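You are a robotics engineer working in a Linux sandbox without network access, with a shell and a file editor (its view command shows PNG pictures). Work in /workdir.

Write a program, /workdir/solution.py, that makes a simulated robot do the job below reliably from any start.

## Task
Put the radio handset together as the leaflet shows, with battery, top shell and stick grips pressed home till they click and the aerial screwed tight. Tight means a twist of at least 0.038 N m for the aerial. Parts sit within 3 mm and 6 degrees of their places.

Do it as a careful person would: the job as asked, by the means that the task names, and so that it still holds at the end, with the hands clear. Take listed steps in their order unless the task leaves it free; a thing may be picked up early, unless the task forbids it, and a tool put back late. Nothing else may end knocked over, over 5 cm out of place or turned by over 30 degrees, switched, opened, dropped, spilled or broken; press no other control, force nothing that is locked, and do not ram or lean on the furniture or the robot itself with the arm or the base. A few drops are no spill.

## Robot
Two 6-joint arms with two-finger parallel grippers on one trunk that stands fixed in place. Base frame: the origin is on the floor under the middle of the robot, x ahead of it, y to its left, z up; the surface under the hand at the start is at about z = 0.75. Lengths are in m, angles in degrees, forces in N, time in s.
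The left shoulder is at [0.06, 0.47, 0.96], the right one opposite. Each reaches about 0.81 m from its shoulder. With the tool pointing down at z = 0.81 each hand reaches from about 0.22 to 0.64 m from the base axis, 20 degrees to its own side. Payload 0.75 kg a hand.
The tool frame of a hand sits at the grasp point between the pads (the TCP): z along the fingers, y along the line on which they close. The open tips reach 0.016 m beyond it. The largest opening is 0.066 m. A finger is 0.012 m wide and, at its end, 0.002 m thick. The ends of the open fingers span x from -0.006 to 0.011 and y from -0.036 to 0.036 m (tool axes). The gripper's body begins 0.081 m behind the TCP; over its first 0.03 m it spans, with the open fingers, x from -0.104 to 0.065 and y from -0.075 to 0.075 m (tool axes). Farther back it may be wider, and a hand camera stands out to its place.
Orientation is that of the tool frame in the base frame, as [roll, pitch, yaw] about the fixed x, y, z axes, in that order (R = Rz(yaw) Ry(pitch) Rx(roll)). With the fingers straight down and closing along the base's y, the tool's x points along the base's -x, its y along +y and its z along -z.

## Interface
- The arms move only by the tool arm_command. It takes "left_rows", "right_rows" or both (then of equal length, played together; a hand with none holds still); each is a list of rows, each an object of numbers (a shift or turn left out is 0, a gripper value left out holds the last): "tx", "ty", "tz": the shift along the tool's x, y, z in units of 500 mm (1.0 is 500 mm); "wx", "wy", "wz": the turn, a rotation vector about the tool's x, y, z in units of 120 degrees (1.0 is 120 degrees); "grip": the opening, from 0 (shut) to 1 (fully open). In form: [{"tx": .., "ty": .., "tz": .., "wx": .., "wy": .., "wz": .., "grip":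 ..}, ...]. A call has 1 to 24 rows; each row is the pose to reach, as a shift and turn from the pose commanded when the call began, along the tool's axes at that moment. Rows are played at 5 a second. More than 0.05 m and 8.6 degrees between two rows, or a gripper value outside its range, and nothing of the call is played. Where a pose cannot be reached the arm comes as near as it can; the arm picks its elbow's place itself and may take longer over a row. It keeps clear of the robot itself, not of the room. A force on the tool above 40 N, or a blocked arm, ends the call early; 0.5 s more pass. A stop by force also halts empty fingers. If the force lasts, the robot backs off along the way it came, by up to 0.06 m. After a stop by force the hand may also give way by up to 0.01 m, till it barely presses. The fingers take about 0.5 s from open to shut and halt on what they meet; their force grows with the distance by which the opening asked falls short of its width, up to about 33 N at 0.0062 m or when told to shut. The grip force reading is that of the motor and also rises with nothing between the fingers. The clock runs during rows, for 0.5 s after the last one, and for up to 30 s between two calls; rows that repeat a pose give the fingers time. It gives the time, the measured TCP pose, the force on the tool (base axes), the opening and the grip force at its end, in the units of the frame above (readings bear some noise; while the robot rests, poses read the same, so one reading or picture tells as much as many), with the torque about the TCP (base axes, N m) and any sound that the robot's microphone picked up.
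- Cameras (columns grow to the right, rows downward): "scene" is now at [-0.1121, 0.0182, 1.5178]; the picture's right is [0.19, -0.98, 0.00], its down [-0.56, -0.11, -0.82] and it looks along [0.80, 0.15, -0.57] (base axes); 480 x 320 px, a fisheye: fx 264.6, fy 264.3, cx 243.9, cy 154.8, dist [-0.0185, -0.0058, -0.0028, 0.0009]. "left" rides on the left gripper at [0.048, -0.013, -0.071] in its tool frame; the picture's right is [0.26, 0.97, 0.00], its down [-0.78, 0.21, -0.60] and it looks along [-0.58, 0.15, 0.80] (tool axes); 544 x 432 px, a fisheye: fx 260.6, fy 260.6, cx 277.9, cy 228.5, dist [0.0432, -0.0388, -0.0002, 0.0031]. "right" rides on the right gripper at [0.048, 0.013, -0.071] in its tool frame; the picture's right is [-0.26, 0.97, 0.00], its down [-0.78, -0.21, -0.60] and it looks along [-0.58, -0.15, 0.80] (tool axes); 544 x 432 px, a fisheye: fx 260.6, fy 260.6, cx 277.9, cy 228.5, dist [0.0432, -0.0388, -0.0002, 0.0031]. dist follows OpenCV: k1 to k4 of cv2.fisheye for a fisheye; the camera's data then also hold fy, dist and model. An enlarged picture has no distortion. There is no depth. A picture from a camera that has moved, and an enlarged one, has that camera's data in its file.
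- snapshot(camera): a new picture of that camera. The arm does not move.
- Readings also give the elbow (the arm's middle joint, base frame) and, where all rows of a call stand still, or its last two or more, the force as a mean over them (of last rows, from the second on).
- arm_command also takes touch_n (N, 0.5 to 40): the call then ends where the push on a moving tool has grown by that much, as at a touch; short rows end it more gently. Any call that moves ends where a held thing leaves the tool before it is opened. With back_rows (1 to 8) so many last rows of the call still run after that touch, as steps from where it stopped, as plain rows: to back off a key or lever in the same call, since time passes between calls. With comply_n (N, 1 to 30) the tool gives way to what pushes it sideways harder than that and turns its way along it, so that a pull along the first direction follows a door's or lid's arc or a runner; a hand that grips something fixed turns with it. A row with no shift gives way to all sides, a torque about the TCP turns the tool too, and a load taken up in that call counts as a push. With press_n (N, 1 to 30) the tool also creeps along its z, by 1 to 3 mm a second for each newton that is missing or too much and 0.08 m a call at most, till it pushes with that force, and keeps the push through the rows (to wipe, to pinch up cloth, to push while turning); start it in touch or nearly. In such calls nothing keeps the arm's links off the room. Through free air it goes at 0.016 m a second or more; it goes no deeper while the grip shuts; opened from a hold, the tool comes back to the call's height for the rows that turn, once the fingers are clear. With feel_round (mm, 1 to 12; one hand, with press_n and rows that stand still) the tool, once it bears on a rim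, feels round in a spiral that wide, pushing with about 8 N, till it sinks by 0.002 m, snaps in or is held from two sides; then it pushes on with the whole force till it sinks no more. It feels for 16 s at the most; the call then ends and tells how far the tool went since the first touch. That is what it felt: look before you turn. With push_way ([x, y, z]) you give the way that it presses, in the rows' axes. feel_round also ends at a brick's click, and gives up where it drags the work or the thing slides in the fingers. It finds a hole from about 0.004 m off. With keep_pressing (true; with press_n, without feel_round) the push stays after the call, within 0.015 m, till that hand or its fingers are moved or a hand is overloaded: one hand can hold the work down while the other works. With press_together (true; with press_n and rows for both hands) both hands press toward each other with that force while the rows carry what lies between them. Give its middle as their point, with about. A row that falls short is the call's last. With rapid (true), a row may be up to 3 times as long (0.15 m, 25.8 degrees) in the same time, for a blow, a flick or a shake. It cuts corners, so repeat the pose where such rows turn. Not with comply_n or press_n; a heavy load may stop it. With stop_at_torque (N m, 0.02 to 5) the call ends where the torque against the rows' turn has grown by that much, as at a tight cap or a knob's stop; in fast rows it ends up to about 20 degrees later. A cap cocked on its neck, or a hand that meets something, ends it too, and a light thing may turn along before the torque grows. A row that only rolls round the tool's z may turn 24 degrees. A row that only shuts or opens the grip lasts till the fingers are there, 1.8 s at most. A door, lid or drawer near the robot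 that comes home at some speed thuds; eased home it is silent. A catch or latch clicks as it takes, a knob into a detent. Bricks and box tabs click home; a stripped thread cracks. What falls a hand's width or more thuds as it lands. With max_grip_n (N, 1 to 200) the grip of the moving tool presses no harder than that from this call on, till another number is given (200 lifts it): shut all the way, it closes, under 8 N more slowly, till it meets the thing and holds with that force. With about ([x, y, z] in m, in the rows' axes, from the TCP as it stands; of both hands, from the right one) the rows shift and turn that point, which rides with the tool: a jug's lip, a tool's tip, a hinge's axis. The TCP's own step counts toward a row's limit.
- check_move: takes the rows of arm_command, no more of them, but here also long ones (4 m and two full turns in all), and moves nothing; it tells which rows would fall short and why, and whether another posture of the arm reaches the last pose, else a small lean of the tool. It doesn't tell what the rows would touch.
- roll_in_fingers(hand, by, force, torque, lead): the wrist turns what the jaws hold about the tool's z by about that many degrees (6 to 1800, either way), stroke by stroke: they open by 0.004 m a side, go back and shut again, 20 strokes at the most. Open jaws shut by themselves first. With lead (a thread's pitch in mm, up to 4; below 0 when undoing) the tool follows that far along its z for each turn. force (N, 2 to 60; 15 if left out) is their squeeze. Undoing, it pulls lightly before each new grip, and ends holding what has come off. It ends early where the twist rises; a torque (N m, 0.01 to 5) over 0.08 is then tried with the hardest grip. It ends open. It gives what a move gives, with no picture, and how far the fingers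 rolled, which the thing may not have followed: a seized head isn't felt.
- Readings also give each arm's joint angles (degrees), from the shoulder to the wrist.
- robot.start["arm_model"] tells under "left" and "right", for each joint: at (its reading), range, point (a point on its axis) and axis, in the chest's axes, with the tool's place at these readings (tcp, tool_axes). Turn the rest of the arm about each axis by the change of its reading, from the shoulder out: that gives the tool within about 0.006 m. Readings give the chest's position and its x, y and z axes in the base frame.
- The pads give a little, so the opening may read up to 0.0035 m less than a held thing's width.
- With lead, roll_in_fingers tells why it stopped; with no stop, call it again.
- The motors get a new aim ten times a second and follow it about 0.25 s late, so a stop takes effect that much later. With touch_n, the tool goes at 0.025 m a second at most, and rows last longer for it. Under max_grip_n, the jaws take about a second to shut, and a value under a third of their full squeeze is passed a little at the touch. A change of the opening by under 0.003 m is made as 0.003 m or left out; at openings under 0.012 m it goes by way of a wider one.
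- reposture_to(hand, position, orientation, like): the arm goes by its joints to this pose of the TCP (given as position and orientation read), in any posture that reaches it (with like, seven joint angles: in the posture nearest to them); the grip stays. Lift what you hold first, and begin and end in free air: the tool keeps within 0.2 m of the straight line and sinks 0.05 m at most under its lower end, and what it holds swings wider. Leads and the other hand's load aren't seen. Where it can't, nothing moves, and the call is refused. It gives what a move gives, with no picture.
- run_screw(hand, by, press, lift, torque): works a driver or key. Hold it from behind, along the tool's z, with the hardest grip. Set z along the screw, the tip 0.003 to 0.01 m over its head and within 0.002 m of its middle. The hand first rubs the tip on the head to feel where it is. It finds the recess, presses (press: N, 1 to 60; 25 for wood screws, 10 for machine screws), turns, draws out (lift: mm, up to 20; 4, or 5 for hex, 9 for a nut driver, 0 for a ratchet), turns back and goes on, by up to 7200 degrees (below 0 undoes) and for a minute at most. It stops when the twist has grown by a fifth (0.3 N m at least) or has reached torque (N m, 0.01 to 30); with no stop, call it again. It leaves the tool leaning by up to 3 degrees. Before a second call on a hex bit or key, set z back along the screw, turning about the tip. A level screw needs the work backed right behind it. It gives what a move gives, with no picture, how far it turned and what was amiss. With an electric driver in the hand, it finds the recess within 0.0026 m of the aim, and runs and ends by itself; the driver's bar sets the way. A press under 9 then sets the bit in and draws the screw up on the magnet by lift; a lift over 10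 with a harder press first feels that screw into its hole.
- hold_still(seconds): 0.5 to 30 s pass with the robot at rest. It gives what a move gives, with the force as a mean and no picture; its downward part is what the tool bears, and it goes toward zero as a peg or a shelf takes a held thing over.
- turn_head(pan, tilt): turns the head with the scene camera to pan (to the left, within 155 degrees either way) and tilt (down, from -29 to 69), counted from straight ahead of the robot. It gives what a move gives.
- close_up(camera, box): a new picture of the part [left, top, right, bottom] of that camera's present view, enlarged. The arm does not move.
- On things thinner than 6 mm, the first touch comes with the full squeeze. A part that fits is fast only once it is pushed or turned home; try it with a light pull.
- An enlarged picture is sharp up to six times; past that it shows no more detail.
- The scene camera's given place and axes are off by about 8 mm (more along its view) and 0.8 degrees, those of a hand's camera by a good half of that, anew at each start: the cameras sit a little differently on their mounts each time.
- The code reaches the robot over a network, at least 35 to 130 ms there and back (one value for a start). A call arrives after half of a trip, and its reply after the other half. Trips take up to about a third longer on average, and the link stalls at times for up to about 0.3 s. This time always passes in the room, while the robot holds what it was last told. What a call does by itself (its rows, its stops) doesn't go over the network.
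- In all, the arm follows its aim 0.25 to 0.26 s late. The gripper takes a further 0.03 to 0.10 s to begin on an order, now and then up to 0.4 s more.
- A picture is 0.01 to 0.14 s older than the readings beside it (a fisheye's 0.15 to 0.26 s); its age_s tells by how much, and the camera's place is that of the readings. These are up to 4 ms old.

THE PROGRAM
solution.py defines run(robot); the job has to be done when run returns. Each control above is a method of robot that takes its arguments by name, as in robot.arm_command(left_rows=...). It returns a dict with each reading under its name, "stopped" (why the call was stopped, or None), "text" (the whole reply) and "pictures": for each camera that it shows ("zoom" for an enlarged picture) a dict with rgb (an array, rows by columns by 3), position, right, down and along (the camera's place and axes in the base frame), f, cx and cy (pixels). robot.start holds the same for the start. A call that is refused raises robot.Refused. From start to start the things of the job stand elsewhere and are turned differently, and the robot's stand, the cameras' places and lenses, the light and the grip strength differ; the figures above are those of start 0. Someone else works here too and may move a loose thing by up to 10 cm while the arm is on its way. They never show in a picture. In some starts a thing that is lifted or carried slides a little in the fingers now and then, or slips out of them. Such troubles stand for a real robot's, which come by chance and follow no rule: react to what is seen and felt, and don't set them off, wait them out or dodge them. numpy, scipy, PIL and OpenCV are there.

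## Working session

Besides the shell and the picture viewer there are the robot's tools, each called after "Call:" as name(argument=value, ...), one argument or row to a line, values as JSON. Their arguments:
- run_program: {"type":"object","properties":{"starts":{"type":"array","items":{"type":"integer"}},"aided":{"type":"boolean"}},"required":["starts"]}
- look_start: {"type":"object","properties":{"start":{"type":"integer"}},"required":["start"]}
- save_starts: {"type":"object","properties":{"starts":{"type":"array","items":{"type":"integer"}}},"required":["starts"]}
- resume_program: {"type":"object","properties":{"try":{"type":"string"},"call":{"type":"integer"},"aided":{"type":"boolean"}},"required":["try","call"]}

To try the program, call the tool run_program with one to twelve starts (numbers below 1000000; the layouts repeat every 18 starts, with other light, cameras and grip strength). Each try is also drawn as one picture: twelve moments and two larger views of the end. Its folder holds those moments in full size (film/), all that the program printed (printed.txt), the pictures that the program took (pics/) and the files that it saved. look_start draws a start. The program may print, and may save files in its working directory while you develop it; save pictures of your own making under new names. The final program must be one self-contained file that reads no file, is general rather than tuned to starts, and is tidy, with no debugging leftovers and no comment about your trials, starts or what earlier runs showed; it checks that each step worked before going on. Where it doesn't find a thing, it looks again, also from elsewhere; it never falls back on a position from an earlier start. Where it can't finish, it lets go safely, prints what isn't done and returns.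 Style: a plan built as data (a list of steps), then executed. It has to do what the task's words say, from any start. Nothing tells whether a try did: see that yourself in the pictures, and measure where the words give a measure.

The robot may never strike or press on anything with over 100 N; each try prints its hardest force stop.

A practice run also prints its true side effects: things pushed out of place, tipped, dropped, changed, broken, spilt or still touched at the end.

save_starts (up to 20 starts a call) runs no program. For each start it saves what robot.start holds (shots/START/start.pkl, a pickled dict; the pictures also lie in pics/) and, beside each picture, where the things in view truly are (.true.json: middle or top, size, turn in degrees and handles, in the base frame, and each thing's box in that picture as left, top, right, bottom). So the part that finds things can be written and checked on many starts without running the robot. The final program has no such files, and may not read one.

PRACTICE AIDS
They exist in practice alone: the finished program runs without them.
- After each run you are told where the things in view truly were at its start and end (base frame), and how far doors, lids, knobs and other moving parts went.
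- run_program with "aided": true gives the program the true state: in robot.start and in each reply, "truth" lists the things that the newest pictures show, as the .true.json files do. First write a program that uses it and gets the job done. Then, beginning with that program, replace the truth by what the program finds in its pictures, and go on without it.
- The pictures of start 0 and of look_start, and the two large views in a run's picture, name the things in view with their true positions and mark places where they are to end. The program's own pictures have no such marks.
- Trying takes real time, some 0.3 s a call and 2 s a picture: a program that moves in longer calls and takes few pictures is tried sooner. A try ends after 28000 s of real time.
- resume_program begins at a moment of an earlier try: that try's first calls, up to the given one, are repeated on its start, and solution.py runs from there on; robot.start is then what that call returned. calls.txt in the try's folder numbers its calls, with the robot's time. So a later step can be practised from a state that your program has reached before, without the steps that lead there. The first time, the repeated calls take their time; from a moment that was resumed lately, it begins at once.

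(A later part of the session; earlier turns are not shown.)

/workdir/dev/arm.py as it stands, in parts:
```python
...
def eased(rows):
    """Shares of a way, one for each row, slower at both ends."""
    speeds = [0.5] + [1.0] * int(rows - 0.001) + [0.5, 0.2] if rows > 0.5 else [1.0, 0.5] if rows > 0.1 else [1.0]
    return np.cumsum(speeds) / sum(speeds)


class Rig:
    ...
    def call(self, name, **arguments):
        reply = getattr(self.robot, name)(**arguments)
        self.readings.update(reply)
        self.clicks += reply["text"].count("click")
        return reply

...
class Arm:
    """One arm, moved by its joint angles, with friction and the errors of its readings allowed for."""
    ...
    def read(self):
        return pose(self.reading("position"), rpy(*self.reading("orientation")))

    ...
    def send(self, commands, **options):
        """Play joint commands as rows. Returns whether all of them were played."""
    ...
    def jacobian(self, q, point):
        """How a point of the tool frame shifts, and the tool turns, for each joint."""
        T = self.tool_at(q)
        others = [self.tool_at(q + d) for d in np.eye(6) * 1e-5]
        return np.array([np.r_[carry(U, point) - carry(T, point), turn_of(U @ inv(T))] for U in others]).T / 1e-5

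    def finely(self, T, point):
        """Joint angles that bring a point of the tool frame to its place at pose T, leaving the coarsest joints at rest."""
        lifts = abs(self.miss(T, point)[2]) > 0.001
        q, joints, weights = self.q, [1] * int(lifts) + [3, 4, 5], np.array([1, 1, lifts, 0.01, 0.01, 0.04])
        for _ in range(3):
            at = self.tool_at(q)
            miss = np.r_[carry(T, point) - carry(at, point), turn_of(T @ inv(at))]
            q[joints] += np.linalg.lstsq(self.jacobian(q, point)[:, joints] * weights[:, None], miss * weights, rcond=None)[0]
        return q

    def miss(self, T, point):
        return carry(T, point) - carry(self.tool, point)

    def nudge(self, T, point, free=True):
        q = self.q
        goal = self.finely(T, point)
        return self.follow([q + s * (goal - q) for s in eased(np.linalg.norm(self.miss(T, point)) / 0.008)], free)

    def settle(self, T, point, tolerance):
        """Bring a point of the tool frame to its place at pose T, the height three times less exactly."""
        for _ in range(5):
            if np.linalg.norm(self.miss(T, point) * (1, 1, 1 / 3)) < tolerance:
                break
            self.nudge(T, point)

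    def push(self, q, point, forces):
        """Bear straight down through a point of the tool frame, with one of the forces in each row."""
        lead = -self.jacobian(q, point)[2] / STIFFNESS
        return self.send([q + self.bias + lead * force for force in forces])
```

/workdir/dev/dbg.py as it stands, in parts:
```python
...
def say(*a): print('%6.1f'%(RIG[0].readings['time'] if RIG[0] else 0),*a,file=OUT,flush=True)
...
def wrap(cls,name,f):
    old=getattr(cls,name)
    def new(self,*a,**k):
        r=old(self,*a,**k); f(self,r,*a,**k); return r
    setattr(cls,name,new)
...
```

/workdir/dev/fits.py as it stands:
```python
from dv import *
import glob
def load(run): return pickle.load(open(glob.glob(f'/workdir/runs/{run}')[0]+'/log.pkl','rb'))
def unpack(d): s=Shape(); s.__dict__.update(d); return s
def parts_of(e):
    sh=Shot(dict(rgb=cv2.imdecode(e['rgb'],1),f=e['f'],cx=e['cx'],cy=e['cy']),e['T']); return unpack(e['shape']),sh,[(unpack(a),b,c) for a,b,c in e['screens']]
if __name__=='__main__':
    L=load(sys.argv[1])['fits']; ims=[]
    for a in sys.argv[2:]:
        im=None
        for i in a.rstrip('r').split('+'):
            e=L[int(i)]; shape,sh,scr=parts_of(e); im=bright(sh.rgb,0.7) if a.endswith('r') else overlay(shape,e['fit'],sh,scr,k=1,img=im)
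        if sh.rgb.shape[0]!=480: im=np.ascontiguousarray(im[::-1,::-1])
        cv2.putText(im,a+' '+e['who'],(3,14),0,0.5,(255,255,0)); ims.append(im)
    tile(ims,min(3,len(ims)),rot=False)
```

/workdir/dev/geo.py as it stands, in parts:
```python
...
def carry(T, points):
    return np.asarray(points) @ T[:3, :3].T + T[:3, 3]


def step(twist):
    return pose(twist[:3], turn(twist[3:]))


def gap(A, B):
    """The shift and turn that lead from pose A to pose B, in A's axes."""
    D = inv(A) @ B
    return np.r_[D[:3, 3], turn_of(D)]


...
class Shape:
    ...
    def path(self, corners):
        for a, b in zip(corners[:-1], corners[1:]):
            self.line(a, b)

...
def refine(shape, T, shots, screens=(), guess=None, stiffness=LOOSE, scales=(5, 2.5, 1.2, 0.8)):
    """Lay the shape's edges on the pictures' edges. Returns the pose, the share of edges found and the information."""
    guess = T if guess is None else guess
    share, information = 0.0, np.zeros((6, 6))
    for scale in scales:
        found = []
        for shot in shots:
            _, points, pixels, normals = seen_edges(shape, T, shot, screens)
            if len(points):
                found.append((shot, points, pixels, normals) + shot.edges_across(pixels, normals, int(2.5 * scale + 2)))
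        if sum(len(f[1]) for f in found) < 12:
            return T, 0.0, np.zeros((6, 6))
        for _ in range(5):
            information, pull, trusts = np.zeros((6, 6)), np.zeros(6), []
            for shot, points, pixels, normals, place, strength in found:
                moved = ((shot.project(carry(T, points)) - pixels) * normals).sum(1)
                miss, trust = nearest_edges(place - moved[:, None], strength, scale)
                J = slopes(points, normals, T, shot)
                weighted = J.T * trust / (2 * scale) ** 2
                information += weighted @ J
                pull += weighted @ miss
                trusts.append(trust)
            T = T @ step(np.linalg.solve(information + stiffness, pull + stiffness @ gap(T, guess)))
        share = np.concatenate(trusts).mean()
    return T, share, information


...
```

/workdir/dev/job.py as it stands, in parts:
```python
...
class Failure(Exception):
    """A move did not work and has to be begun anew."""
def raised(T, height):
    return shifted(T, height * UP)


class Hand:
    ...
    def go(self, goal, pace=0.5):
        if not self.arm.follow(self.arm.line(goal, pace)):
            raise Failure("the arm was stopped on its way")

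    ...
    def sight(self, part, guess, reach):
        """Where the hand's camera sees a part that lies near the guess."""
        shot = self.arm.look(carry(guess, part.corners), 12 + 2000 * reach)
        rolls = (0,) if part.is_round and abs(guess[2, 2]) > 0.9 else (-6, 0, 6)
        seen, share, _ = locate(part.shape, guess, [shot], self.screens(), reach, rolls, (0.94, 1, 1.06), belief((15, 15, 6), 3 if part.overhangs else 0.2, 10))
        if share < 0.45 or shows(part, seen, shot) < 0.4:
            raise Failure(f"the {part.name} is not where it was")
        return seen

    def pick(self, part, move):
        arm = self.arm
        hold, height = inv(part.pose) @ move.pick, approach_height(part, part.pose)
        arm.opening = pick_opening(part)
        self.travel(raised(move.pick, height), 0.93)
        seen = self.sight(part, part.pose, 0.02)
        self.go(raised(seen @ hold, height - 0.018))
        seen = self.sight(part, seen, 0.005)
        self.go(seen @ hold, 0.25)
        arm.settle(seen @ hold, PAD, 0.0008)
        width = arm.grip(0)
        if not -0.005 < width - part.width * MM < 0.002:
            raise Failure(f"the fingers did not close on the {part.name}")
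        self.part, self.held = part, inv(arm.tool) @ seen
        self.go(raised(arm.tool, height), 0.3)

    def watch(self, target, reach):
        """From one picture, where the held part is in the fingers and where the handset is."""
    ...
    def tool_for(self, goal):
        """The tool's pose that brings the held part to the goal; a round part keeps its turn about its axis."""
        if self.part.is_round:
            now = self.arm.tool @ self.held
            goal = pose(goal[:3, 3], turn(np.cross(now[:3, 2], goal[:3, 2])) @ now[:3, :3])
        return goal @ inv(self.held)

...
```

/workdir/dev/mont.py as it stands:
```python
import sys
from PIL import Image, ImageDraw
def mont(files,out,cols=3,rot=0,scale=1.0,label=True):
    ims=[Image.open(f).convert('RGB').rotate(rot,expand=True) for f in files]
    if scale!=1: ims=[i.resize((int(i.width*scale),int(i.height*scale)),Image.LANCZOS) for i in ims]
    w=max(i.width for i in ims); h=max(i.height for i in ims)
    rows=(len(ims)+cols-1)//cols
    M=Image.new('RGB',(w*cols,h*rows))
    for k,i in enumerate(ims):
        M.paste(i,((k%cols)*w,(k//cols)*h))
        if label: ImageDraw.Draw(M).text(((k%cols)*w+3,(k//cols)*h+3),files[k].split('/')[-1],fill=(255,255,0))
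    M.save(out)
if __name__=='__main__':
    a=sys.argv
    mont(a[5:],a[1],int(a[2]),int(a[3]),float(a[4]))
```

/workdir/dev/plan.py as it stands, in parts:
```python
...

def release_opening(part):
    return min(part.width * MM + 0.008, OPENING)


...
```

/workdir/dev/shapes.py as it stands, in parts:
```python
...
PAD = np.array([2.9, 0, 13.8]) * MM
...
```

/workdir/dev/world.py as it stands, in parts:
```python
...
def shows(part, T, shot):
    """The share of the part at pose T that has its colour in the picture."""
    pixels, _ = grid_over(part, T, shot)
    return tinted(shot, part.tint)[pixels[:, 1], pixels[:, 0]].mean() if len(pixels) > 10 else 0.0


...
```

Call:
run_program(
  starts=[0,2],
)

```text
start 0: the program ran to its end; ended at 205 s after 124 calls; force stops 0; side effects: handset circuit is still touched; picture: runs/019_start0/film.png
truly, at the start (base frame, m): circuit board middle [0.4, 0.27, 0.786], turned -90.0 degrees; lamp button middle [0.435, 0.037, 0.773], turned -41.0 degrees; block battery middle [0.47, 0.216, 0.773], turned 151.0 degrees; top shell middle [0.279, 0.073, 0.771], turned -97.0 degrees; stick grip middle [0.365, -0.207, 0.759], turned -38.0 degrees; stick grip middle [0.25, -0.073, 0.773], turned 30.0 degrees; aerial middle [0.325, -0.122, 0.822], turned -90.0 degrees; lower shell middle [0.365, 0.1, 0.781], turned -90.0 degrees; handset job board middle [0.355, 0.1, 0.761], turned -90.0 degrees; plush flower middle [0.592, -0.099, 0.768]; artificial plant middle [0.583, 0.034, 0.781], turned -129.0 degrees; striped plush pig middle [0.684, -0.101, 0.776]; drive stick middle [0.712, -0.154, 0.787], turned to -0.0 degrees (shut 0.0, open 25.0); radio handset leaflet middle [0.638, 0.502, 0.883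], turned -89.0 degrees
truly, at the end (base frame, m): circuit board middle [0.367, 0.077, 0.799], turned -90.0 degrees; lamp button middle [0.435, 0.037, 0.773], turned -41.0 degrees; block battery middle [0.365, 0.149, 0.776], turned -90.0 degrees; top shell middle [0.279, 0.073, 0.771], turned -97.0 degrees; stick grip middle [0.365, -0.207, 0.759], turned -38.0 degrees; stick grip middle [0.25, -0.073, 0.773], turned 30.0 degrees; aerial middle [0.325, -0.122, 0.822], turned -90.0 degrees; lower shell middle [0.365, 0.1, 0.781], turned -90.0 degrees; handset job board middle [0.355, 0.1, 0.761], turned -90.0 degrees; artificial plant middle [0.583, 0.034, 0.781], turned -129.0 degrees; plush flower middle [0.592, -0.099, 0.768]; striped plush pig middle [0.684, -0.101, 0.776]; plush puppy middle [0.74, 0.031, 0.768]; remote control middle [0.74, -0.121, 0.761], turned -136.0 degrees
truly, parts that move: drive stick turns from 0 (shut) to 25 (open) degrees: -0 at the start, -0 to -0 on the way, -0 at the end
FAIL the circuit board does not go into its place

start 2: the program ran to its end; ended at 118 s after 64 calls; force stops 0; side effects: none; picture: runs/019_start2/film.png
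truly, at the start (base frame, m): circuit board middle [0.4, 0.17, 0.786], turned -90.0 degrees; lamp button middle [0.417, 0.019, 0.773], turned -4.0 degrees; block battery middle [0.438, 0.092, 0.773], turned -86.0 degrees; top shell middle [0.478, -0.252, 0.767], turned 93.0 degrees; stick grip middle [0.414, -0.056, 0.773], turned 177.0 degrees; stick grip middle [0.449, -0.055, 0.773], turned -173.0 degrees; aerial middle [0.325, -0.222, 0.822], turned -90.0 degrees; lower shell middle [0.365, 0.0, 0.781], turned -90.0 degrees; handset job board middle [0.355, 0.0, 0.761], turned -90.0 degrees; radio handset leaflet middle [0.602, 0.387, 0.883], turned -91.0 degrees; artificial plant middle [0.583, -0.066, 0.781], turned -129.0 degrees; plush flower middle [0.592, -0.199, 0.768]
truly, at the end (base frame, m): circuit board middle [0.4, 0.17, 0.786], turned -90.0 degrees; lamp button middle [0.417, 0.019, 0.773], turned -4.0 degrees; block battery middle [0.365, 0.049, 0.776], turned -90.0 degrees; top shell middle [0.478, -0.252, 0.767], turned 93.0 degrees; stick grip middle [0.414, -0.056, 0.773], turned 177.0 degrees; stick grip middle [0.449, -0.055, 0.773], turned -173.0 degrees; aerial middle [0.325, -0.222, 0.822], turned -90.0 degrees; lower shell middle [0.365, 0.0, 0.781], turned -90.0 degrees; handset job board middle [0.355, 0.0, 0.761], turned -90.0 degrees; radio handset leaflet middle [0.602, 0.387, 0.883], turned -91.0 degrees; artificial plant middle [0.583, -0.066, 0.781], turned -129.0 degrees; plush puppy middle [0.74, -0.069, 0.768]; plush flower middle [0.592, -0.199, 0.768]
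FAIL the circuit board is not where it was
```

```bash
cd /workdir/runs && cat 019_start0/log.txt | grep -v -e '    n ' -e calibrate | cut -c1-200 | head -150
```

```text
   9.9   fit 0 find_fixture 0.84 [-4.   0.7  7.8  0.1 -0.   0.5]
   9.9   fit 1 find_fixture 0.66 [ 0.1 -0.4 -1.5 -0.7 -0.3 -0.3]
   9.9 fixture [358.6 105.  764. ] leaflet [277.6 408.9 -14.    0.    0.    1.8]
   9.9 ===== battery
   9.9  find top shell (array([-86.2, -27.1,   0.3]), array([ 0. , -0. , -6.7]))
   9.9  find circuit board (array([ 35.9, 170.6,   6.7]), array([ 0. , -0. ,  0.4]))
   9.9  find first stick grip (array([   0.1, -308. ,  -14. ]), array([0., 0., 0.]))
   9.9  find second stick grip (array([-115.1, -173.7,    0.1]), array([-0., -0.,  0.]))
   9.9  find lamp button (array([ 70.4, -63.2,   0.1]), array([-0., -0.,  0.]))
   9.9  find aerial (array([ -39.7, -222.6,    0.1]), array([ 0., -0., -0.]))
   9.9  find battery (array([105.2, 115.9,   0.1]), array([   0. ,    0. , -118.7]))
   9.9 move left True 0.10895409443599836 lean 5.318125819733039e-05 1.1131846416284069e-05
  34.5   fit 2 find_fingers 0.94 [-3.8  2.2 -2.9 -0.2 -0.1  0.1]
  55.5 errors [-3.5  2.1 -2.9  1.6 -9.4  1.9 -3.5  5.3 -3.9 45.1 -7.1 -6.2  0.  -0.  -0.  -1.6  0.2 -0. ]
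  61.2   fit 7 sight 0.77 [-1.7 -1.2  1.   0.1  0.2 -0.2]
  63.3   fit 8 sight 0.73 [-0.1  0.1 -0.   0.1 -0.   0. ]
  70.2   grip 0.0 -> 25.3  33.3 N
  79.6   fit 9 0.72 0.70 part vs seat [ 0.6 -2.  22.6 -2.2  0.6  0.4] in hand [ 2.5  0.1 22.6]
  82.4   fit 11 0.73 0.69 part vs seat [ 0.4  1.2 14.8 -1.4 -0.1 -0.5] in hand [ 2.8 -0.1 22.3]
  85.0   fit 13 0.74 0.64 part vs seat [ 0.4 -0.  10.3  1.6 -0.2 -0.1] in hand [ 2.6 -0.1 22.5]
  90.8     d [-0.6  0.5 -0.9]
  92.4     d [-0.2 -0.4 -2.6]
  92.4   fit 15 0.78 0.61 part vs seat [ 0.1 -0.4  4.1  3.6 -0.2  0.1] in hand [ 3.1 -0.1 21.9]
  94.2     push 8 True [-0.  -0.  -0.1] F [ 3.3 -2.8  2.5]
  95.4     push 12 True [-0.4 -0.1 -1.1] F [ 2.1 -2.3  5.1]
  96.6     push 16 True [-0.5 -0.  -1.3] F [1.3 1.  8.7]
  97.8     push 20 True [-0.6  0.3 -2.2] F [ 0.9  1.7 10.8]
  98.9   TEXT arm_command heard: snap
  98.9     push 24 True [-0.2  0.6 -3.2] F [ 2.6  0.  12.7]
 100.1     push 28 True [-0.   0.7 -3.5] F [ 2.9 -1.8 16. ]
 101.3     push 32 True [-0.1  0.9 -3.7] F [ 3.8 -0.1 19.3]
 102.3   fit 17 0.76 0.57 part vs seat [ 0.2  0.1  0.5 -0.2  0.4  0.1] in hand [ 3.3 -0.  22.1]
 104.2   grip 34.0 -> 34.3  0.1 N
 106.6   fit 19 run 0.86 [-0.  -1.2  0.7 -1.1  1.1 -0. ]
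 106.6   fit 20 run 0.61 [-0.1 -0.8 -0.6 -0.   0.  -0.1]
 106.6 RESULT [-0.  -0.4  1.3 -1.   1.   0.1]
 115.8 ===== circuit board
 115.8  find circuit board (array([ 35.9, 170.6,   6.7]), array([ 0. , -0. ,  0.4]))
 115.8 move left True 0.05951107116004253 lean 1.6221699278780337e-05 1.1131846416284069e-05
 124.3   fit 21 sight 0.82 [-1.   0.   1.5 -0.3 -0.6 -0.1]
 126.5   fit 22 sight 0.79 [-0.1  0.6 -0.2  0.   0.2 -0. ]
 130.2   grip 0.0 -> 18.3  33.5 N
 137.0   fit 23 0.70 0.65 part vs seat [-0.   0.4 23.3  1.1 -0.1  0.5] in hand [26.3  1.7 22.7]
 139.6   fit 25 0.70 0.67 part vs seat [-1.6  1.3 12.5  0.1 -0.1  0. ] in hand [26.3  1.7 22.6]
 142.0   fit 27 0.71 0.66 part vs seat [ 0.1  0.9  9.8  0.3  0.1 -0.1] in hand [26.3  1.7 22.6]
 145.8     d [-1.3  1.2 -2.7]
 145.8   fit 29 0.71 0.65 part vs seat [ 0.6 -0.6  5.9  0.2  0.   0.1] in hand [26.3  1.7 22.6]
 147.7     push 5 True [-0.3  0.2 -0.3] F [-7.6 10.3  3.3]
 148.6   fit 31 0.69 0.64 part vs seat [ 1.  -1.3  5.8  0.3  0.2  0.1] in hand [26.3  1.7 22.6]
 151.0     d [-1.3  0.9  0.8]
 151.0   fit 33 0.71 0.65 part vs seat [ 0.7 -1.   7.2  0.5  0.4  0. ] in hand [26.3  1.7 22.6]
 161.8     d [-1.5  2.  -3.1]
 161.8   fit 35 0.70 0.67 part vs seat [ 1.9 -1.8  6.4  1.   1.1 -0. ] in hand [26.3  1.8 22.6]
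 164.0     d [-0.9  0.3 -0.2]
 164.0   fit 37 0.71 0.69 part vs seat [ 0.9 -0.2  8.1  1.8  1.3 -0. ] in hand [26.3  1.7 22.6]
 174.4     d [-0.7  1.  -2.5]
 174.4   fit 39 0.69 0.66 part vs seat [ 1.  -1.2  6.   2.   1.8 -0.1] in hand [26.2  1.7 22.6]
 176.6     d [-2.2  1.5  0.4]
 176.6   fit 41 0.67 0.67 part vs seat [ 2.5 -1.8  8.3  2.   1.7  0.2] in hand [26.3  1.8 22.7]
 187.3     d [-2.1  3.2 -3.4]
 187.3   fit 43 0.68 0.61 part vs seat [ 2.6 -2.9  6.6  2.3  2.4  0. ] in hand [26.3  1.8 22.7]
 189.7     d [-0.2  0.4  0.6]
 189.7   fit 45 0.71 0.70 part vs seat [ 0.7 -0.3  7.4  3.1  2.7  0.1] in hand [26.3  1.8 22.6]
 199.7     d [-0.5  1.  -2.9]
 199.7   fit 47 0.70 0.71 part vs seat [ 0.7 -1.   6.3  3.2  3.5  0.1] in hand [26.2  1.8 22.6]
 201.5     push 5 True [ 0.1 -0.1 -0.1] F [-8.  10.3  2.5]
 202.5   fit 49 0.72 0.72 part vs seat [ 1.3 -1.8  8.   3.3  3.7  0.1] in hand [26.2  1.8 22.6]
 204.8     d [-0.8  0.5 -0.9]
 204.8 FAIL the circuit board does not go into its place
```

```bash
cd /workdir/runs && sed -n '/ 142.0/,/ 200.0/p' 019_start0/log.txt | grep -e '    n ' -e '    d ' | head -30 | cut -c1-60 | paste - - - ; echo; grep -v -e '    n ' -e calibrate 019_start2/log.txt | tail -n +11 | cut -c1-150; cd ../dev; n=$(grep -c . /dev/null); python3 fits.py 019_start2 $(grep sight ../runs/019_start2/log.txt | tail -1 | awk '{print $3}') && cp /workdir/m.png /workdir/m2.png; python3 fits.py 019_start0 27+28 29r; python3 mont.py /workdir/m3.png 2 0 1.0 /workdir/m.png /workdir/m2.png
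```

```text
 144.3     n [-0.1  0.3  0.4]	 145.8     d [-1.3  1.2 -2.7]	 151.0     d [-1.3  0.9  0.8]
 153.3     n [-0.7  1.2 -0.5]	 154.8     n [-1.5  0.7 -2.6]	 156.4     n [-1.2  0.8 -1. ]
 158.2     n [ 0.2  0.8 -1.3]	 160.0     n [-0.4  0.1 -0.2]	 161.8     d [-1.5  2.  -3.1]
 164.0     d [-0.9  0.3 -0.2]	 166.3     n [-1.1  0.3 -1.1]	 167.8     n [-0.7  0.4 -0.6]
 169.4     n [-0.8  0.5 -1.1]	 171.0     n [-1.2  1.1 -0.6]	 172.6     n [-1.3  1.1 -0.7]
 174.4     d [-0.7  1.  -2.5]	 176.6     d [-2.2  1.5  0.4]	 179.1     n [-0.7  0.8 -2.5]
 180.6     n [-0.7  1.5 -2.9]	 182.2     n [-0.8  0.5 -0.5]	 183.8     n [-0.9  0.7 -0.4]
 185.4     n [-1.   0.7 -0.6]	 187.3     d [-2.1  3.2 -3.4]	 189.7     d [-0.2  0.4  0.6]
 191.8     n [-0.8  0.5 -0.4]	 193.4     n [-0.9  0.7 -0.4]	 194.9     n [-1.   1.1 -1.3]
 196.5     n [-0.1  0.5  1.7]	 198.1     n [ 0.6 -0.2  1. ]	 199.7     d [-0.5  1.  -2.9]

  10.8  find battery (array([72.5, 92.1,  0.6]), array([ 0. , -0. ,  4.9]))
  10.8 move left True 0.04877684496027824 lean 6.415244042735192e-05 1.8685748614844558e-05
  33.7   fit 2 find_fingers 0.97 [ 0.2  0.2 -2.  -0.2 -0.2  0.2]
  55.2 errors [ -1.4   2.1  -0.    0.1  -3.9   0.6  -2.5  11.8  -8.8  33.2   7.9 -19.3   0.   -0.   -0.   -1.5   0.8   0.2]
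  61.3   fit 7 sight 0.75 [ 0.3  1.3 -1.5  0.   0.  -0.6]
  63.7   fit 8 sight 0.62 [-0.3  0.3  0.3  0.1 -0.   0. ]
  71.9   grip 0.0 -> 25.3  33.3 N
  78.6   fit 9 0.71 0.72 part vs seat [ 0.6  0.5 21.6  0.3 -0.   0. ] in hand [ 4.2  0.  24.6]
  81.0   fit 11 0.72 0.66 part vs seat [-0.2  0.5 12.7  0.1  0.1 -0. ] in hand [ 4.3 -0.  24.6]
  83.2   fit 13 0.73 0.63 part vs seat [ 0.2 -0.1  7.7 -0.1 -0.2 -0.1] in hand [ 4.3 -0.1 24.5]
  85.6     d [-1.5  1.5 -2.4]
  85.6   fit 15 0.73 0.54 part vs seat [ 0.8 -0.8  4.8  0.4 -1.   0. ] in hand [ 4.3 -0.  24.5]
  87.5     push 8 True [-1.1  1.5 -1.9] F [ 1.2 -1.7  1.9]
  88.6     push 12 True [-2.   2.  -3.8] F [-6.5  7.1  5.9]
  89.8     push 16 True [-1.9  1.8 -4. ] F [-0.4  2.  10.5]
  91.1   TEXT arm_command heard: snap
  91.1     push 20 True [-1.8  1.8 -4.9] F [-2.5  2.9 12.6]
  92.2     push 24 True [-1.7  1.9 -5.1] F [-1.6  2.6 15.5]
  93.4     push 28 True [-1.7  1.8 -5.2] F [-0.1  0.4 16.5]
  94.6     push 32 True [-1.8  1.7 -5.7] F [ 0.4 -0.5 25.6]
  95.6   fit 17 0.68 0.62 part vs seat [-0.2  0.7  0.1  0.6  0.2  0.2] in hand [ 4.1 -0.  23.9]
  97.2   grip 34.0 -> 34.3  0.1 N
  99.6   fit 19 run 0.76 [ 1.5 -0.7 -0.4  0.1 -0.1  0.2]
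  99.6   fit 20 run 0.60 [ 1.6 -1.5 -0.8 -0.2 -0.1  0.1]
  99.6 RESULT [-0.   0.7  0.5  0.3 -0.   0.2]
 107.0 ===== circuit board
 107.0  find circuit board (array([ 35.8, 170.3,   6.7]), array([ 0. , -0. ,  0.3]))
 107.0 move left True 0.27433835154992553 lean 2.4759435741296416e-05 1.8685748614844558e-05
 117.4   fit 21 sight 0.82 [-1.7  0.9  1.  -0.3 -0.3 -0.1]
 117.4 FAIL the circuit board is not where it was
```

View /workdir/m3.png

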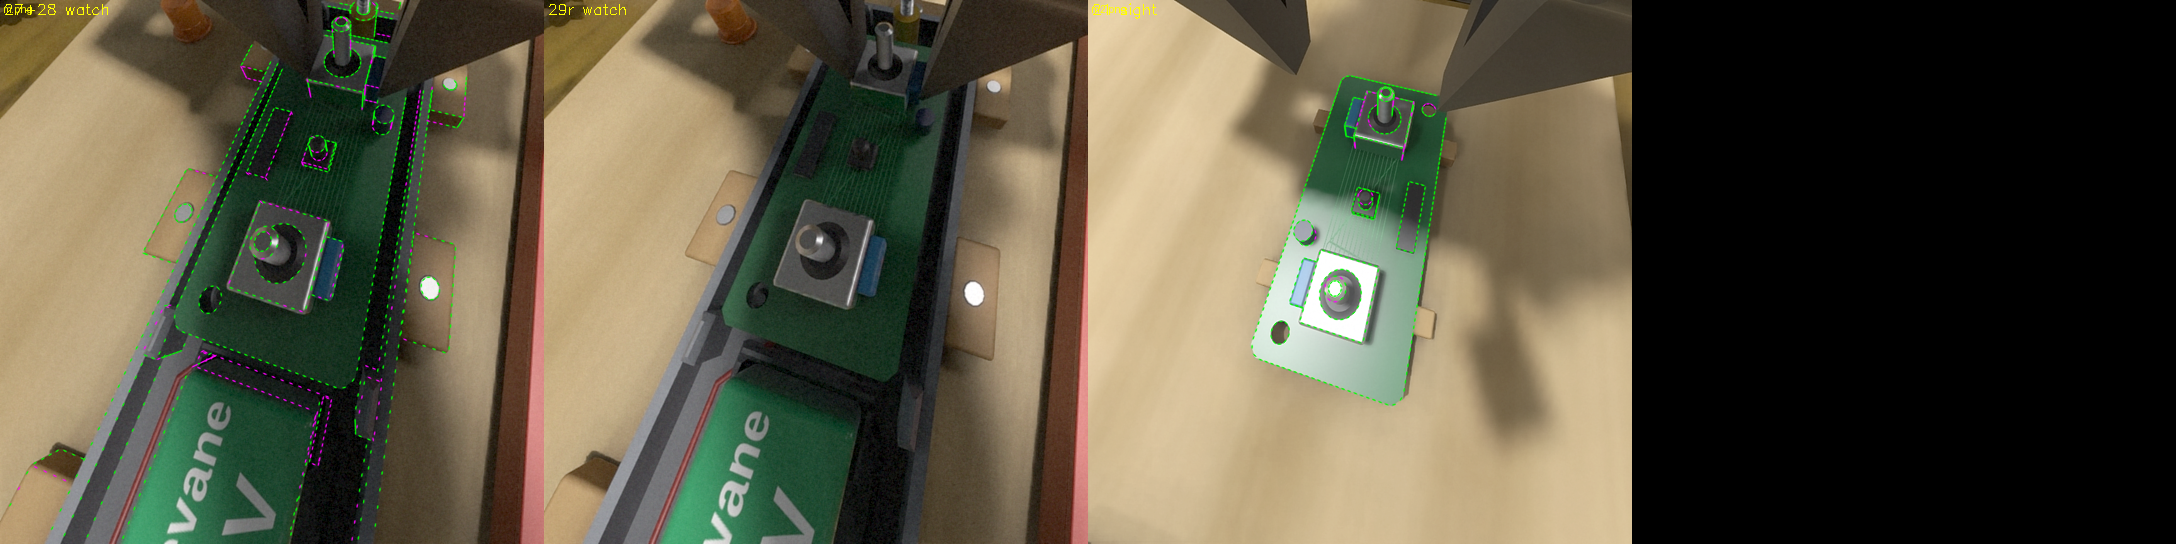

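```bash
cd /workdir/dev && python3 - <<'E'
a=open('arm.py').read()
a=a.replace('''        lifts = abs(self.miss(T, point)[2]) > 0.001
        q, joints, weights = self.q, [1] * int(lifts) + [3, 4, 5], np.array([1, 1, lifts, 0.01, 0.01, 0.04])
''','''        q, joints, weights = self.q, [1, 3, 4, 5], np.array([1, 1, 1, 0.01, 0.01, 0.04])
''')
i=a.index('    def settle('); k=a.index('    def push(')
a=a[:i]+'''    def steer(self, T, point, tolerance):
        """Aim with the wrist alone, until the shoulder alone could lower the point to its place at pose T."""
        for _ in range(5):
            q, goal = self.q, self.finely(T, point)
            goal[1] = q[1]
            aside = self.jacobian(q, point) @ (goal - q)
            if np.linalg.norm(aside[:2]) + 0.02 * abs(aside[5]) < tolerance:
                break
            self.follow([goal])

    def lower(self, point, depth, free=False):
        """Lower a point of the tool frame with the shoulder alone. Returns how far it fell short."""
        q, height = self.q, carry(self.tool, point)[2]
        way = np.eye(6)[1] * -depth / self.jacobian(q, point)[2, 1]
        self.follow([q + share * way for share in eased(abs(depth) / 0.003)], free)
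        return carry(self.tool, point)[2] - height + depth

'''+a[k:]
open('arm.py','w').write(a)
j=open('job.py').read()
j=j.replace("if share < 0.45 or shows(part, seen, shot) < 0.4:","if share + min(shows(part, seen, shot), 0.3) < 0.7:")
j=j.replace('''        arm.settle(seen @ hold, PAD, 0.0008)
''','''        if np.linalg.norm(arm.miss(seen @ hold, PAD)) > 0.0012:
            arm.nudge(seen @ hold, PAD)
''')
i=j.index('        for _ in range(5):\n            self.fixture'); k=j.index('    def release')
j=j[:i]+'''        for _ in range(6):
            self.fixture = self.watch(self.fixture @ seat, 0.003)
            goal, point = self.tool_for(self.fixture @ seat), self.held[:3, 3]
            arm.steer(raised(goal, entry - 0.0005), point, 0.0004)
            arm.lower(point, -arm.miss(raised(goal, entry - 0.003), point)[2])
            if arm.miss(goal, point)[2] < 0.0015 - entry:
                arm.push(arm.q, point, [6, 9, 9])
            if arm.miss(goal, point)[2] > 0.0012 - entry:
                arm.nudge(goal, point, False)
            self.fixture = self.watch(self.fixture @ seat, 0.003)
            off = gap(self.fixture @ seat, arm.tool @ self.held)
            if off[2] < entry - 0.0015 or step.fix == "click" and np.linalg.norm(off[:2]) < 0.0012:
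                q, clicks = arm.q, arm.rig.clicks
                for force in ((12, 16, 20, 24, 28, 32, 36) if step.fix == "click" else (8,)):
                    if not arm.push(q, point, [force] * 3) or arm.rig.clicks > clicks:
                        break
                arm.send([arm.q + arm.bias] * 2)
                self.fixture = self.watch(self.fixture @ seat, 0.003)
                if arm.rig.clicks > clicks or gap(self.fixture @ seat, arm.tool @ self.held)[2] < 0.0015:
                    return
            self.go(raised(goal, entry + 0.004), 0.3)
        raise Failure(f"the {self.part.name} does not go into its place")

'''+j[k:]
open('job.py','w').write(j)
a=open('arm.py').read().replace('reply["text"].count("click")','sum(reply["text"].count(sound) for sound in ("snap", "click"))'); open('arm.py','w').write(a)
d=open('dbg.py').read()
d+='''
_follow=Arm.follow
def follow(s,path,free=True):
    q=s.q; r=_follow(s,path,free)
    say('      J',s.side[0],'plan',(path[-1]-q)*1e3,'err',(s.q-path[-1])*1e3,'b',s.bias*1e3,'f',s.friction*1e3,int(free)); return r
Arm.follow=follow
wrap(Arm,'lower',lambda s,r,p,dd,*a:say('    lower %.1f short %.1f'%(dd*1e3,r*1e3)))
'''
open('dbg.py','w').write(d)
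E
python3 build.py geo.py shapes.py arm.py plan.py world.py job.py dbg.py x2.py
```

```text
(no output)
```

Call:
run_program(
  starts=[0,2],
)

```text
start 0: the program ran to its end; ended at 532 s after 290 calls; force stops 0; side effects: none; picture: runs/020_start0/film.png
truly, at the start (base frame, m): circuit board middle [0.4, 0.27, 0.786], turned -90.0 degrees; lamp button middle [0.435, 0.037, 0.773], turned -41.0 degrees; block battery middle [0.47, 0.216, 0.773], turned 151.0 degrees; top shell middle [0.279, 0.073, 0.771], turned -97.0 degrees; stick grip middle [0.365, -0.207, 0.759], turned -38.0 degrees; stick grip middle [0.25, -0.073, 0.773], turned 30.0 degrees; aerial middle [0.325, -0.122, 0.822], turned -90.0 degrees; lower shell middle [0.365, 0.1, 0.781], turned -90.0 degrees; handset job board middle [0.355, 0.1, 0.761], turned -90.0 degrees; plush flower middle [0.592, -0.099, 0.768]; artificial plant middle [0.583, 0.034, 0.781], turned -129.0 degrees; striped plush pig middle [0.684, -0.101, 0.776]; drive stick middle [0.712, -0.154, 0.787], turned to -0.0 degrees (shut 0.0, open 25.0); radio handset leaflet middle [0.638, 0.502, 0.883], turned -89.0 degrees
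truly, at the end (base frame, m): circuit board middle [0.367, 0.045, 0.798], turned -81.0 degrees; lamp button middle [0.367, 0.045, 0.797], turned -31.0 degrees; block battery middle [0.357, 0.114, 0.785], turned -82.0 degrees; top shell middle [0.364, 0.065, 0.794], turned -81.0 degrees; stick grip middle [0.365, -0.207, 0.759], turned -38.0 degrees; stick grip middle [0.364, 0.068, 0.814], turned 58.0 degrees; aerial middle [0.325, -0.122, 0.822], turned -90.0 degrees; radio handset leaflet middle [0.638, 0.502, 0.883], turned -89.0 degrees
truly, parts that move: drive stick turns from 0 (shut) to 25 (open) degrees: -0 at the start, -0 to -0 on the way, -0 at the end; front wheels turns from 0 (shut) to 360 (open) degrees: 0 at the start, 0 to 0 on the way, 0 at the end

start 2: the program ran to its end; ended at 171 s after 93 calls; force stops 0; side effects: none; picture: runs/020_start2/film.png
truly, at the start (base frame, m): circuit board middle [0.4, 0.17, 0.786], turned -90.0 degrees; lamp button middle [0.417, 0.019, 0.773], turned -4.0 degrees; block battery middle [0.438, 0.092, 0.773], turned -86.0 degrees; top shell middle [0.478, -0.252, 0.767], turned 93.0 degrees; stick grip middle [0.414, -0.056, 0.773], turned 177.0 degrees; stick grip middle [0.449, -0.055, 0.773], turned -173.0 degrees; aerial middle [0.325, -0.222, 0.822], turned -90.0 degrees; lower shell middle [0.365, 0.0, 0.781], turned -90.0 degrees; handset job board middle [0.355, 0.0, 0.761], turned -90.0 degrees; radio handset leaflet middle [0.602, 0.387, 0.883], turned -91.0 degrees; artificial plant middle [0.583, -0.066, 0.781], turned -129.0 degrees; plush flower middle [0.592, -0.199, 0.768]
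truly, at the end (base frame, m): circuit board middle [0.366, -0.021, 0.789], turned -90.0 degrees; lamp button middle [0.417, 0.019, 0.773], turned -4.0 degrees; block battery middle [0.365, 0.049, 0.776], turned -89.0 degrees; top shell middle [0.478, -0.252, 0.767], turned 93.0 degrees; stick grip middle [0.414, -0.056, 0.773], turned 177.0 degrees; stick grip middle [0.449, -0.055, 0.773], turned -173.0 degrees; aerial middle [0.325, -0.222, 0.822], turned -90.0 degrees; radio handset leaflet middle [0.602, 0.387, 0.883], turned -91.0 degrees
```

```bash
cd /workdir/runs && sed -n '/===== circuit/,$p' 020_start0/log.txt | grep -v -e calibrate | sed 's/  */ /g' | cut -c1-190 | head -64
```

```text
 118.9 ===== circuit board
 118.9 find circuit board (array([ 36. , 170.7, 6.7]), array([ 0. , -0. , 0.3]))
 118.9 move left True 0.05967216479178196 lean 2.0365678255589807e-05 1.1891690845819462e-05
 127.9 J l plan [-681.4 990.8 -312.4 8.7 -669.7 887.9] err [-5.7 9.9 -2.2 8.2 3. 3.2] b [-1.4 -2.3 -5.9 4.8 0.2 -5.5] f [ 4.5 11.2 6.2 2.4 2. 4.6] 1
 127.9 fit 21 sight 0.82 [-1.3 -0.5 0.9 -0.3 -0.5 -0.1]
 130.2 J l plan [ 2.1 17. 28. -7.2 -65.5 -5.3] err [-2.1 -0. -7.4 2.4 5.3 -3.8] b [-0.4 -2. -2.4 3.8 -1.9 -3.9] f [ 5. 11.2 6.2 2.4 2. 4.5] 1
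 130.2 fit 22 sight 0.78 [-0.7 0.2 0.2 0.1 0.1 -0.1]
 132.8 J l plan [ 0.7 49.8 20.2 -1.1 -65.5 3.5] err [ 0.6 -0.7 -5.2 2.2 3.3 -2.3] b [-0.6 -1.5 -0.6 3.2 -2.7 -3.4] f [ 4.7 11.2 6.2 2.4 2. 4.5] 1
 134.4 J l plan [ 0. 3.4 0. -3.7 4.5 3.9] err [-0.1 -1.3 -1. -2. 4.1 -0.1] b [-0.7 -1.1 -0.3 3.7 -3.8 -3.3] f [ 4.7 11.2 6.1 2.4 1.7 4.6] 1
 134.4 n [ 0.4 0.2 -0.8]
 135.6 grip 0.0 -> 18.3 32.9 N
 138.0 J l plan [ 0.4 -86.9 -25.4 0.5 112.3 -0.4] err [ 0.3 2.7 0.6 -0. -7.5 -0.2] b [-0.7 -2.3 -0. 3.8 -1.7 -3.4] f [ 4.7 11.7 5.9 2.4 2.1 4.6] 1
 142.4 J l plan [-353.6 334.6 -557. -1.3 229.1 -354.2] err [ 0.1 3.5 -2.6 9.1 8.2 -8.2] b [-1.8 -4.2 -0.6 -2.3 -6. 1.4] f [ 4.7 11.7 5.8 2.2 2. 4.6] 1
 142.4 fit 23 0.66 0.68 part vs seat [ 0.4 2.6 23.7 0.4 0.4 -0.2] in hand [26.8 2. 22.4]
 145.2 J l plan [ -3.7 16.1 7.2 1. -32.8 -7.6] err [-1. -1.4 2.6 2.3 1.1 2.7] b [-1.3 -3.6 -1.7 -3.4 -6.8 0.2] f [ 4.6 11.7 5.7 2.2 2.2 5. ] 1
 145.2 fit 25 0.66 0.66 part vs seat [-0. 0. 13.3 0.2 -0.1 -0.2] in hand [26.8 2. 22.4]
 147.7 J l plan [ 1.4 5.9 3.4 -3. -10.8 -0.9] err [ 0.6 3.6 -3.9 2.3 4. -1.8] b [-1.5 -4.7 -0.9 -4.1 -7.6 0.6] f [ 4.4 11.8 5.6 2.5 2.1 5. ] 1
 147.7 fit 27 0.70 0.68 part vs seat [ 0.2 0.7 8.4 0.3 -0.3 0.1] in hand [26.8 2. 22.3]
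 150.1 J l plan [ 0. 0. 0. -3.2 -7.4 3.2] err [-0.4 -0.4 0.3 4.9 -2.1 1.1] b [-1.2 -4.5 -1.2 -5.3 -7.2 0.3] f [ 4.4 11.8 5.6 2.7 2.1 4.7] 1
 151.5 J l plan [ 0. 0. 0. -3.8 1.7 -2. ] err [ 0.2 0.4 -0.7 2.6 -2.9 -2.4] b [-1.1 -4.3 -1.5 -5.7 -6.8 0.7] f [ 4.4 11.7 5.6 2.8 2.2 4.7] 1
 152.9 J l plan [ 0. 0. 0. -3.2 3.8 2.9] err [ 0. 0. 0. 3.2 -3.8 -2.9] b [-0.9 -4.1 -1.9 -6.2 -6.2 1.1] f [ 4.4 11.7 5.7 2.8 2.2 4.7] 1
 154.3 J l plan [ 0. 0. 0. -3.2 3.8 2.9] err [-0.3 0.1 -0.1 3.2 -3.8 -3.2] b [-0.8 -4. -2.3 -6.6 -5.8 1.5] f [ 4.4 11.7 5.7 2.9 2.3 4.8] 1
 155.7 J l plan [ 0. 0. 0. -2.5 3.9 2.6] err [ 0. -0.5 -0.2 2.5 -3.2 -2.6] b [-0.7 -3.8 -2.5 -6.9 -5.5 1.8] f [ 4.4 11.7 5.7 2.9 2.3 4.8] 1
 157.9 J l plan [ 0. 12.8 0. 0. 0. 0. ] err [ -0.3 -1.5 -10.2 -0.8 3.8 0. ] b [-0.7 -3.8 -2.5 -6.9 -5.5 1.8] f [ 4.4 11.7 5.7 2.9 2.3 4.8] 0
 157.9 lower 6.4 short 3.4
 159.1 push 9 True [ 0.6 -1. 0.1] F [-5.7 8.4 8.2]
 159.1 fit 29 0.69 0.62 part vs seat [ 2.3 -2.9 5.9 -0.1 -0.3 0.1] in hand [26.8 2. 22.3]
 161.6 J l plan [ 2.2 -12.6 11.3 -6.2 10.3 6.5] err [-2. 7.2 -6.1 0.3 0.1 -3.9] b [-0.2 -6. -1.1 -6.9 -5.3 2.2] f [ 4.5 12.3 5.6 2.8 2.6 4.9] 1
 161.6 fit 31 0.69 0.65 part vs seat [-0.4 -0.7 7.3 0.1 0.2 0. ] in hand [26.8 2. 22.3]
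 163.9 J l plan [ 0. 0. 0. 3.8 -2.8 -1.1] err [ 0.6 -0.5 -0.3 -1.4 -2.2 2.5] b [-0.2 -5.9 -1.2 -6.8 -5.1 2. ] f [ 4.5 12.3 5.6 2.8 2.5 4.9] 1
 165.3 J l plan [ 0. 0. 0. -0. 2.7 -1.3] err [-0.1 0.5 -1.3 0. -2. -2.3] b [-0.2 -5.9 -1.4 -6.9 -5. 2.2] f [ 4.5 12.3 5.6 2.8 2.6 4.9] 1
 166.7 J l plan [0. 0. 0. 0.2 3.5 2.2] err [-0.1 0.3 -0.5 -0.2 -3.2 -2.3] b [-0.2 -5.8 -1.6 -7. -4.7 2.4] f [ 4.5 12.3 5.6 2.8 2.6 4.9] 1
 168.1 J l plan [0. 0. 0. 0.5 3.8 2. ] err [-0.1 0. -9. 2.5 5.6 -2.1] b [-0.1 -5.9 -1.2 -7.2 -5.1 2.5] f [ 4.5 12.3 5.6 2.7 2.6 4.9] 1
 169.4 J l plan [ 0. 0. 0. -2.2 4.8 1.9] err [-0. -0.2 -2.3 1.9 0. -2. ] b [-0. -5.9 -1.2 -7.3 -5.1 2.7] f [ 4.5 12.3 5.6 2.8 2.6 4.9] 1
 171.6 J l plan [ 0. 17.4 0. 0. 0. 0. ] err [ 0.5 -2.4 -10.3 -1.7 5. 1.1] b [-0. -5.9 -1.2 -7.3 -5.1 2.7] f [ 4.5 12.3 5.6 2.8 2.6 4.9] 0
 171.6 lower 8.7 short 3.8
 172.8 push 9 True [ 0.2 -1. -0.2] F [-6.7 7.8 6. ]
 172.8 fit 33 0.69 0.65 part vs seat [ 2. -3.2 6. 0.4 0.5 0.1] in hand [26.8 2. 22.3]
 175.3 J l plan [ 0.3 -23.3 31.7 0.1 -16.1 1.4] err [ 0.4 1.9 0.6 0.1 -5.8 1.9] b [-0.1 -6.8 -0.7 -7.3 -4.5 2.6] f [ 4.5 12.5 5.5 2.8 2.3 4.9] 1
 175.3 fit 35 0.68 0.69 part vs seat [ 0.9 -0.7 8.2 -0.1 0.2 0. ] in hand [26.8 2. 22.3]
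 178.3 J l plan [ 0. 12.1 0. 0. 0. 0. ] err [-0.5 -0.2 -1.3 0.9 -0.5 -0.8] b [-0.1 -6.8 -0.7 -7.3 -4.5 2.6] f [ 4.5 12.5 5.5 2.8 2.3 4.9] 0
 178.3 lower 6.0 short 0.4
 180.0 J l plan [ 0. 4.9 0. -1.1 -6.7 0.6] err [ 0.9 -0.1 -1.1 -1.4 0.1 -0.1] b [-0.1 -6.8 -0.7 -7.3 -4.5 2.6] f [ 4.5 12.5 5.5 2.8 2.3 4.9] 0
 180.0 d [-0.3 0.2 -0.3]
 180.0 fit 37 0.70 0.63 part vs seat [-0.1 -0.2 0.2 0.2 -0. 0.1] in hand [26.8 2. 22.3]
 182.1 push 8 True [ 0.2 -0.5 -0.4] F [ 2.4 -4.1 6.2]
 183.2 fit 39 0.70 0.62 part vs seat [-0.1 -0.3 0.1 0.1 0. 0.2] in hand [26.8 2. 22.3]
 185.4 grip 27.0 -> 27.3 0.2 N
 187.8 J l plan [ 0.4 -61.9 -29.2 -0. 91.1 0.6] err [-0.3 3.2 -0. 1.2 1.7 -1.4] b [-0.1 -7.8 -1.3 -7.3 -4.7 2.5] f [ 4.5 12.6 5.8 2.8 2.3 4.9] 1
 187.8 fit 41 run 0.77 [-0.3 -0.3 -0.2 -0. -0.3 0.1]
 187.8 fit 42 run 0.60 [-0.3 0.1 -0.2 0. -0.1 0.1]
 187.8 RESULT [-0.1 -0.3 0. -0. -0.2 0. ]
 195.5 J l plan [ 1034.2 -1294. 878.6 -1.6 410.7 -523.9] err [ 19. -21.5 10.7 -18.7 -4.3 21.3] b [-11.4 6.1 -11. 5.3 -1.1 -8.2] f [ 4.5 12.6 5.8 2.8 2.4 5. ] 1
 195.5 ===== lamp button
 195.5 find lamp button (array([ 70.3, -63.1, 0.1]), array([-0., -0., 0.]))
 195.5 move left True 0.07708375930095092 lean 5.000026825350047 5.0000110772805675
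 204.0 J l plan [ -968.6 1482.1 -1177.8 17.9 -378.6 -185.8] err [-11.6 19.9 -23.8 10.6 8.7 -11.4] b [-0.3 -6.3 -1.1 -4.2 -5.4 1.9] f [ 4.5 12.6 5.8 2.8 2.4 4.9] 1
 204.0 fit 43 sight 0.68 [ 0.3 0.4 1.7 -0. -0. 0. ]
 206.4 J l plan [ 12.3 0.2 41.4 -10.8 -47.1 12.2] err [ -4.2 12.1 -17. 0.9 6.6 -4.2] b [ 1.8 -12. 5.5 -4.5 -7.8 3.8] f [ 5. 12.6 5.8 2.7 2.4 5. ] 1
 206.4 fit 44 sight 0.66 [-0.3 0.4 0.2 0. -0. 0. ]
 209.0 J l plan [ 3.7 17.3 36. 0.2 -55.3 2.9] err [ 0.8 -5.4 4. -1.4 1.7 2.7] b [ 1.6 -9.8 3.9 -4.1 -8.2 3. ] f [ 5. 12.6 5.8 2.7 2.4 5. ] 1
 210.7 J l plan [ 0. 3.4 0. -0.8 -6. -1.2] err [-0.2 2.7 -4.8 -1. 6.2 -0.1] b [ 1.5 -10.5 5.2 -3.7 -9.7 3. ] f [ 5. 12.6 5.8 2.7 2.4 4.9] 1
 210.7 n [ 0.5 -0. 0.2]
 211.8 grip 0.0 -> 9.9 33.0 N
```

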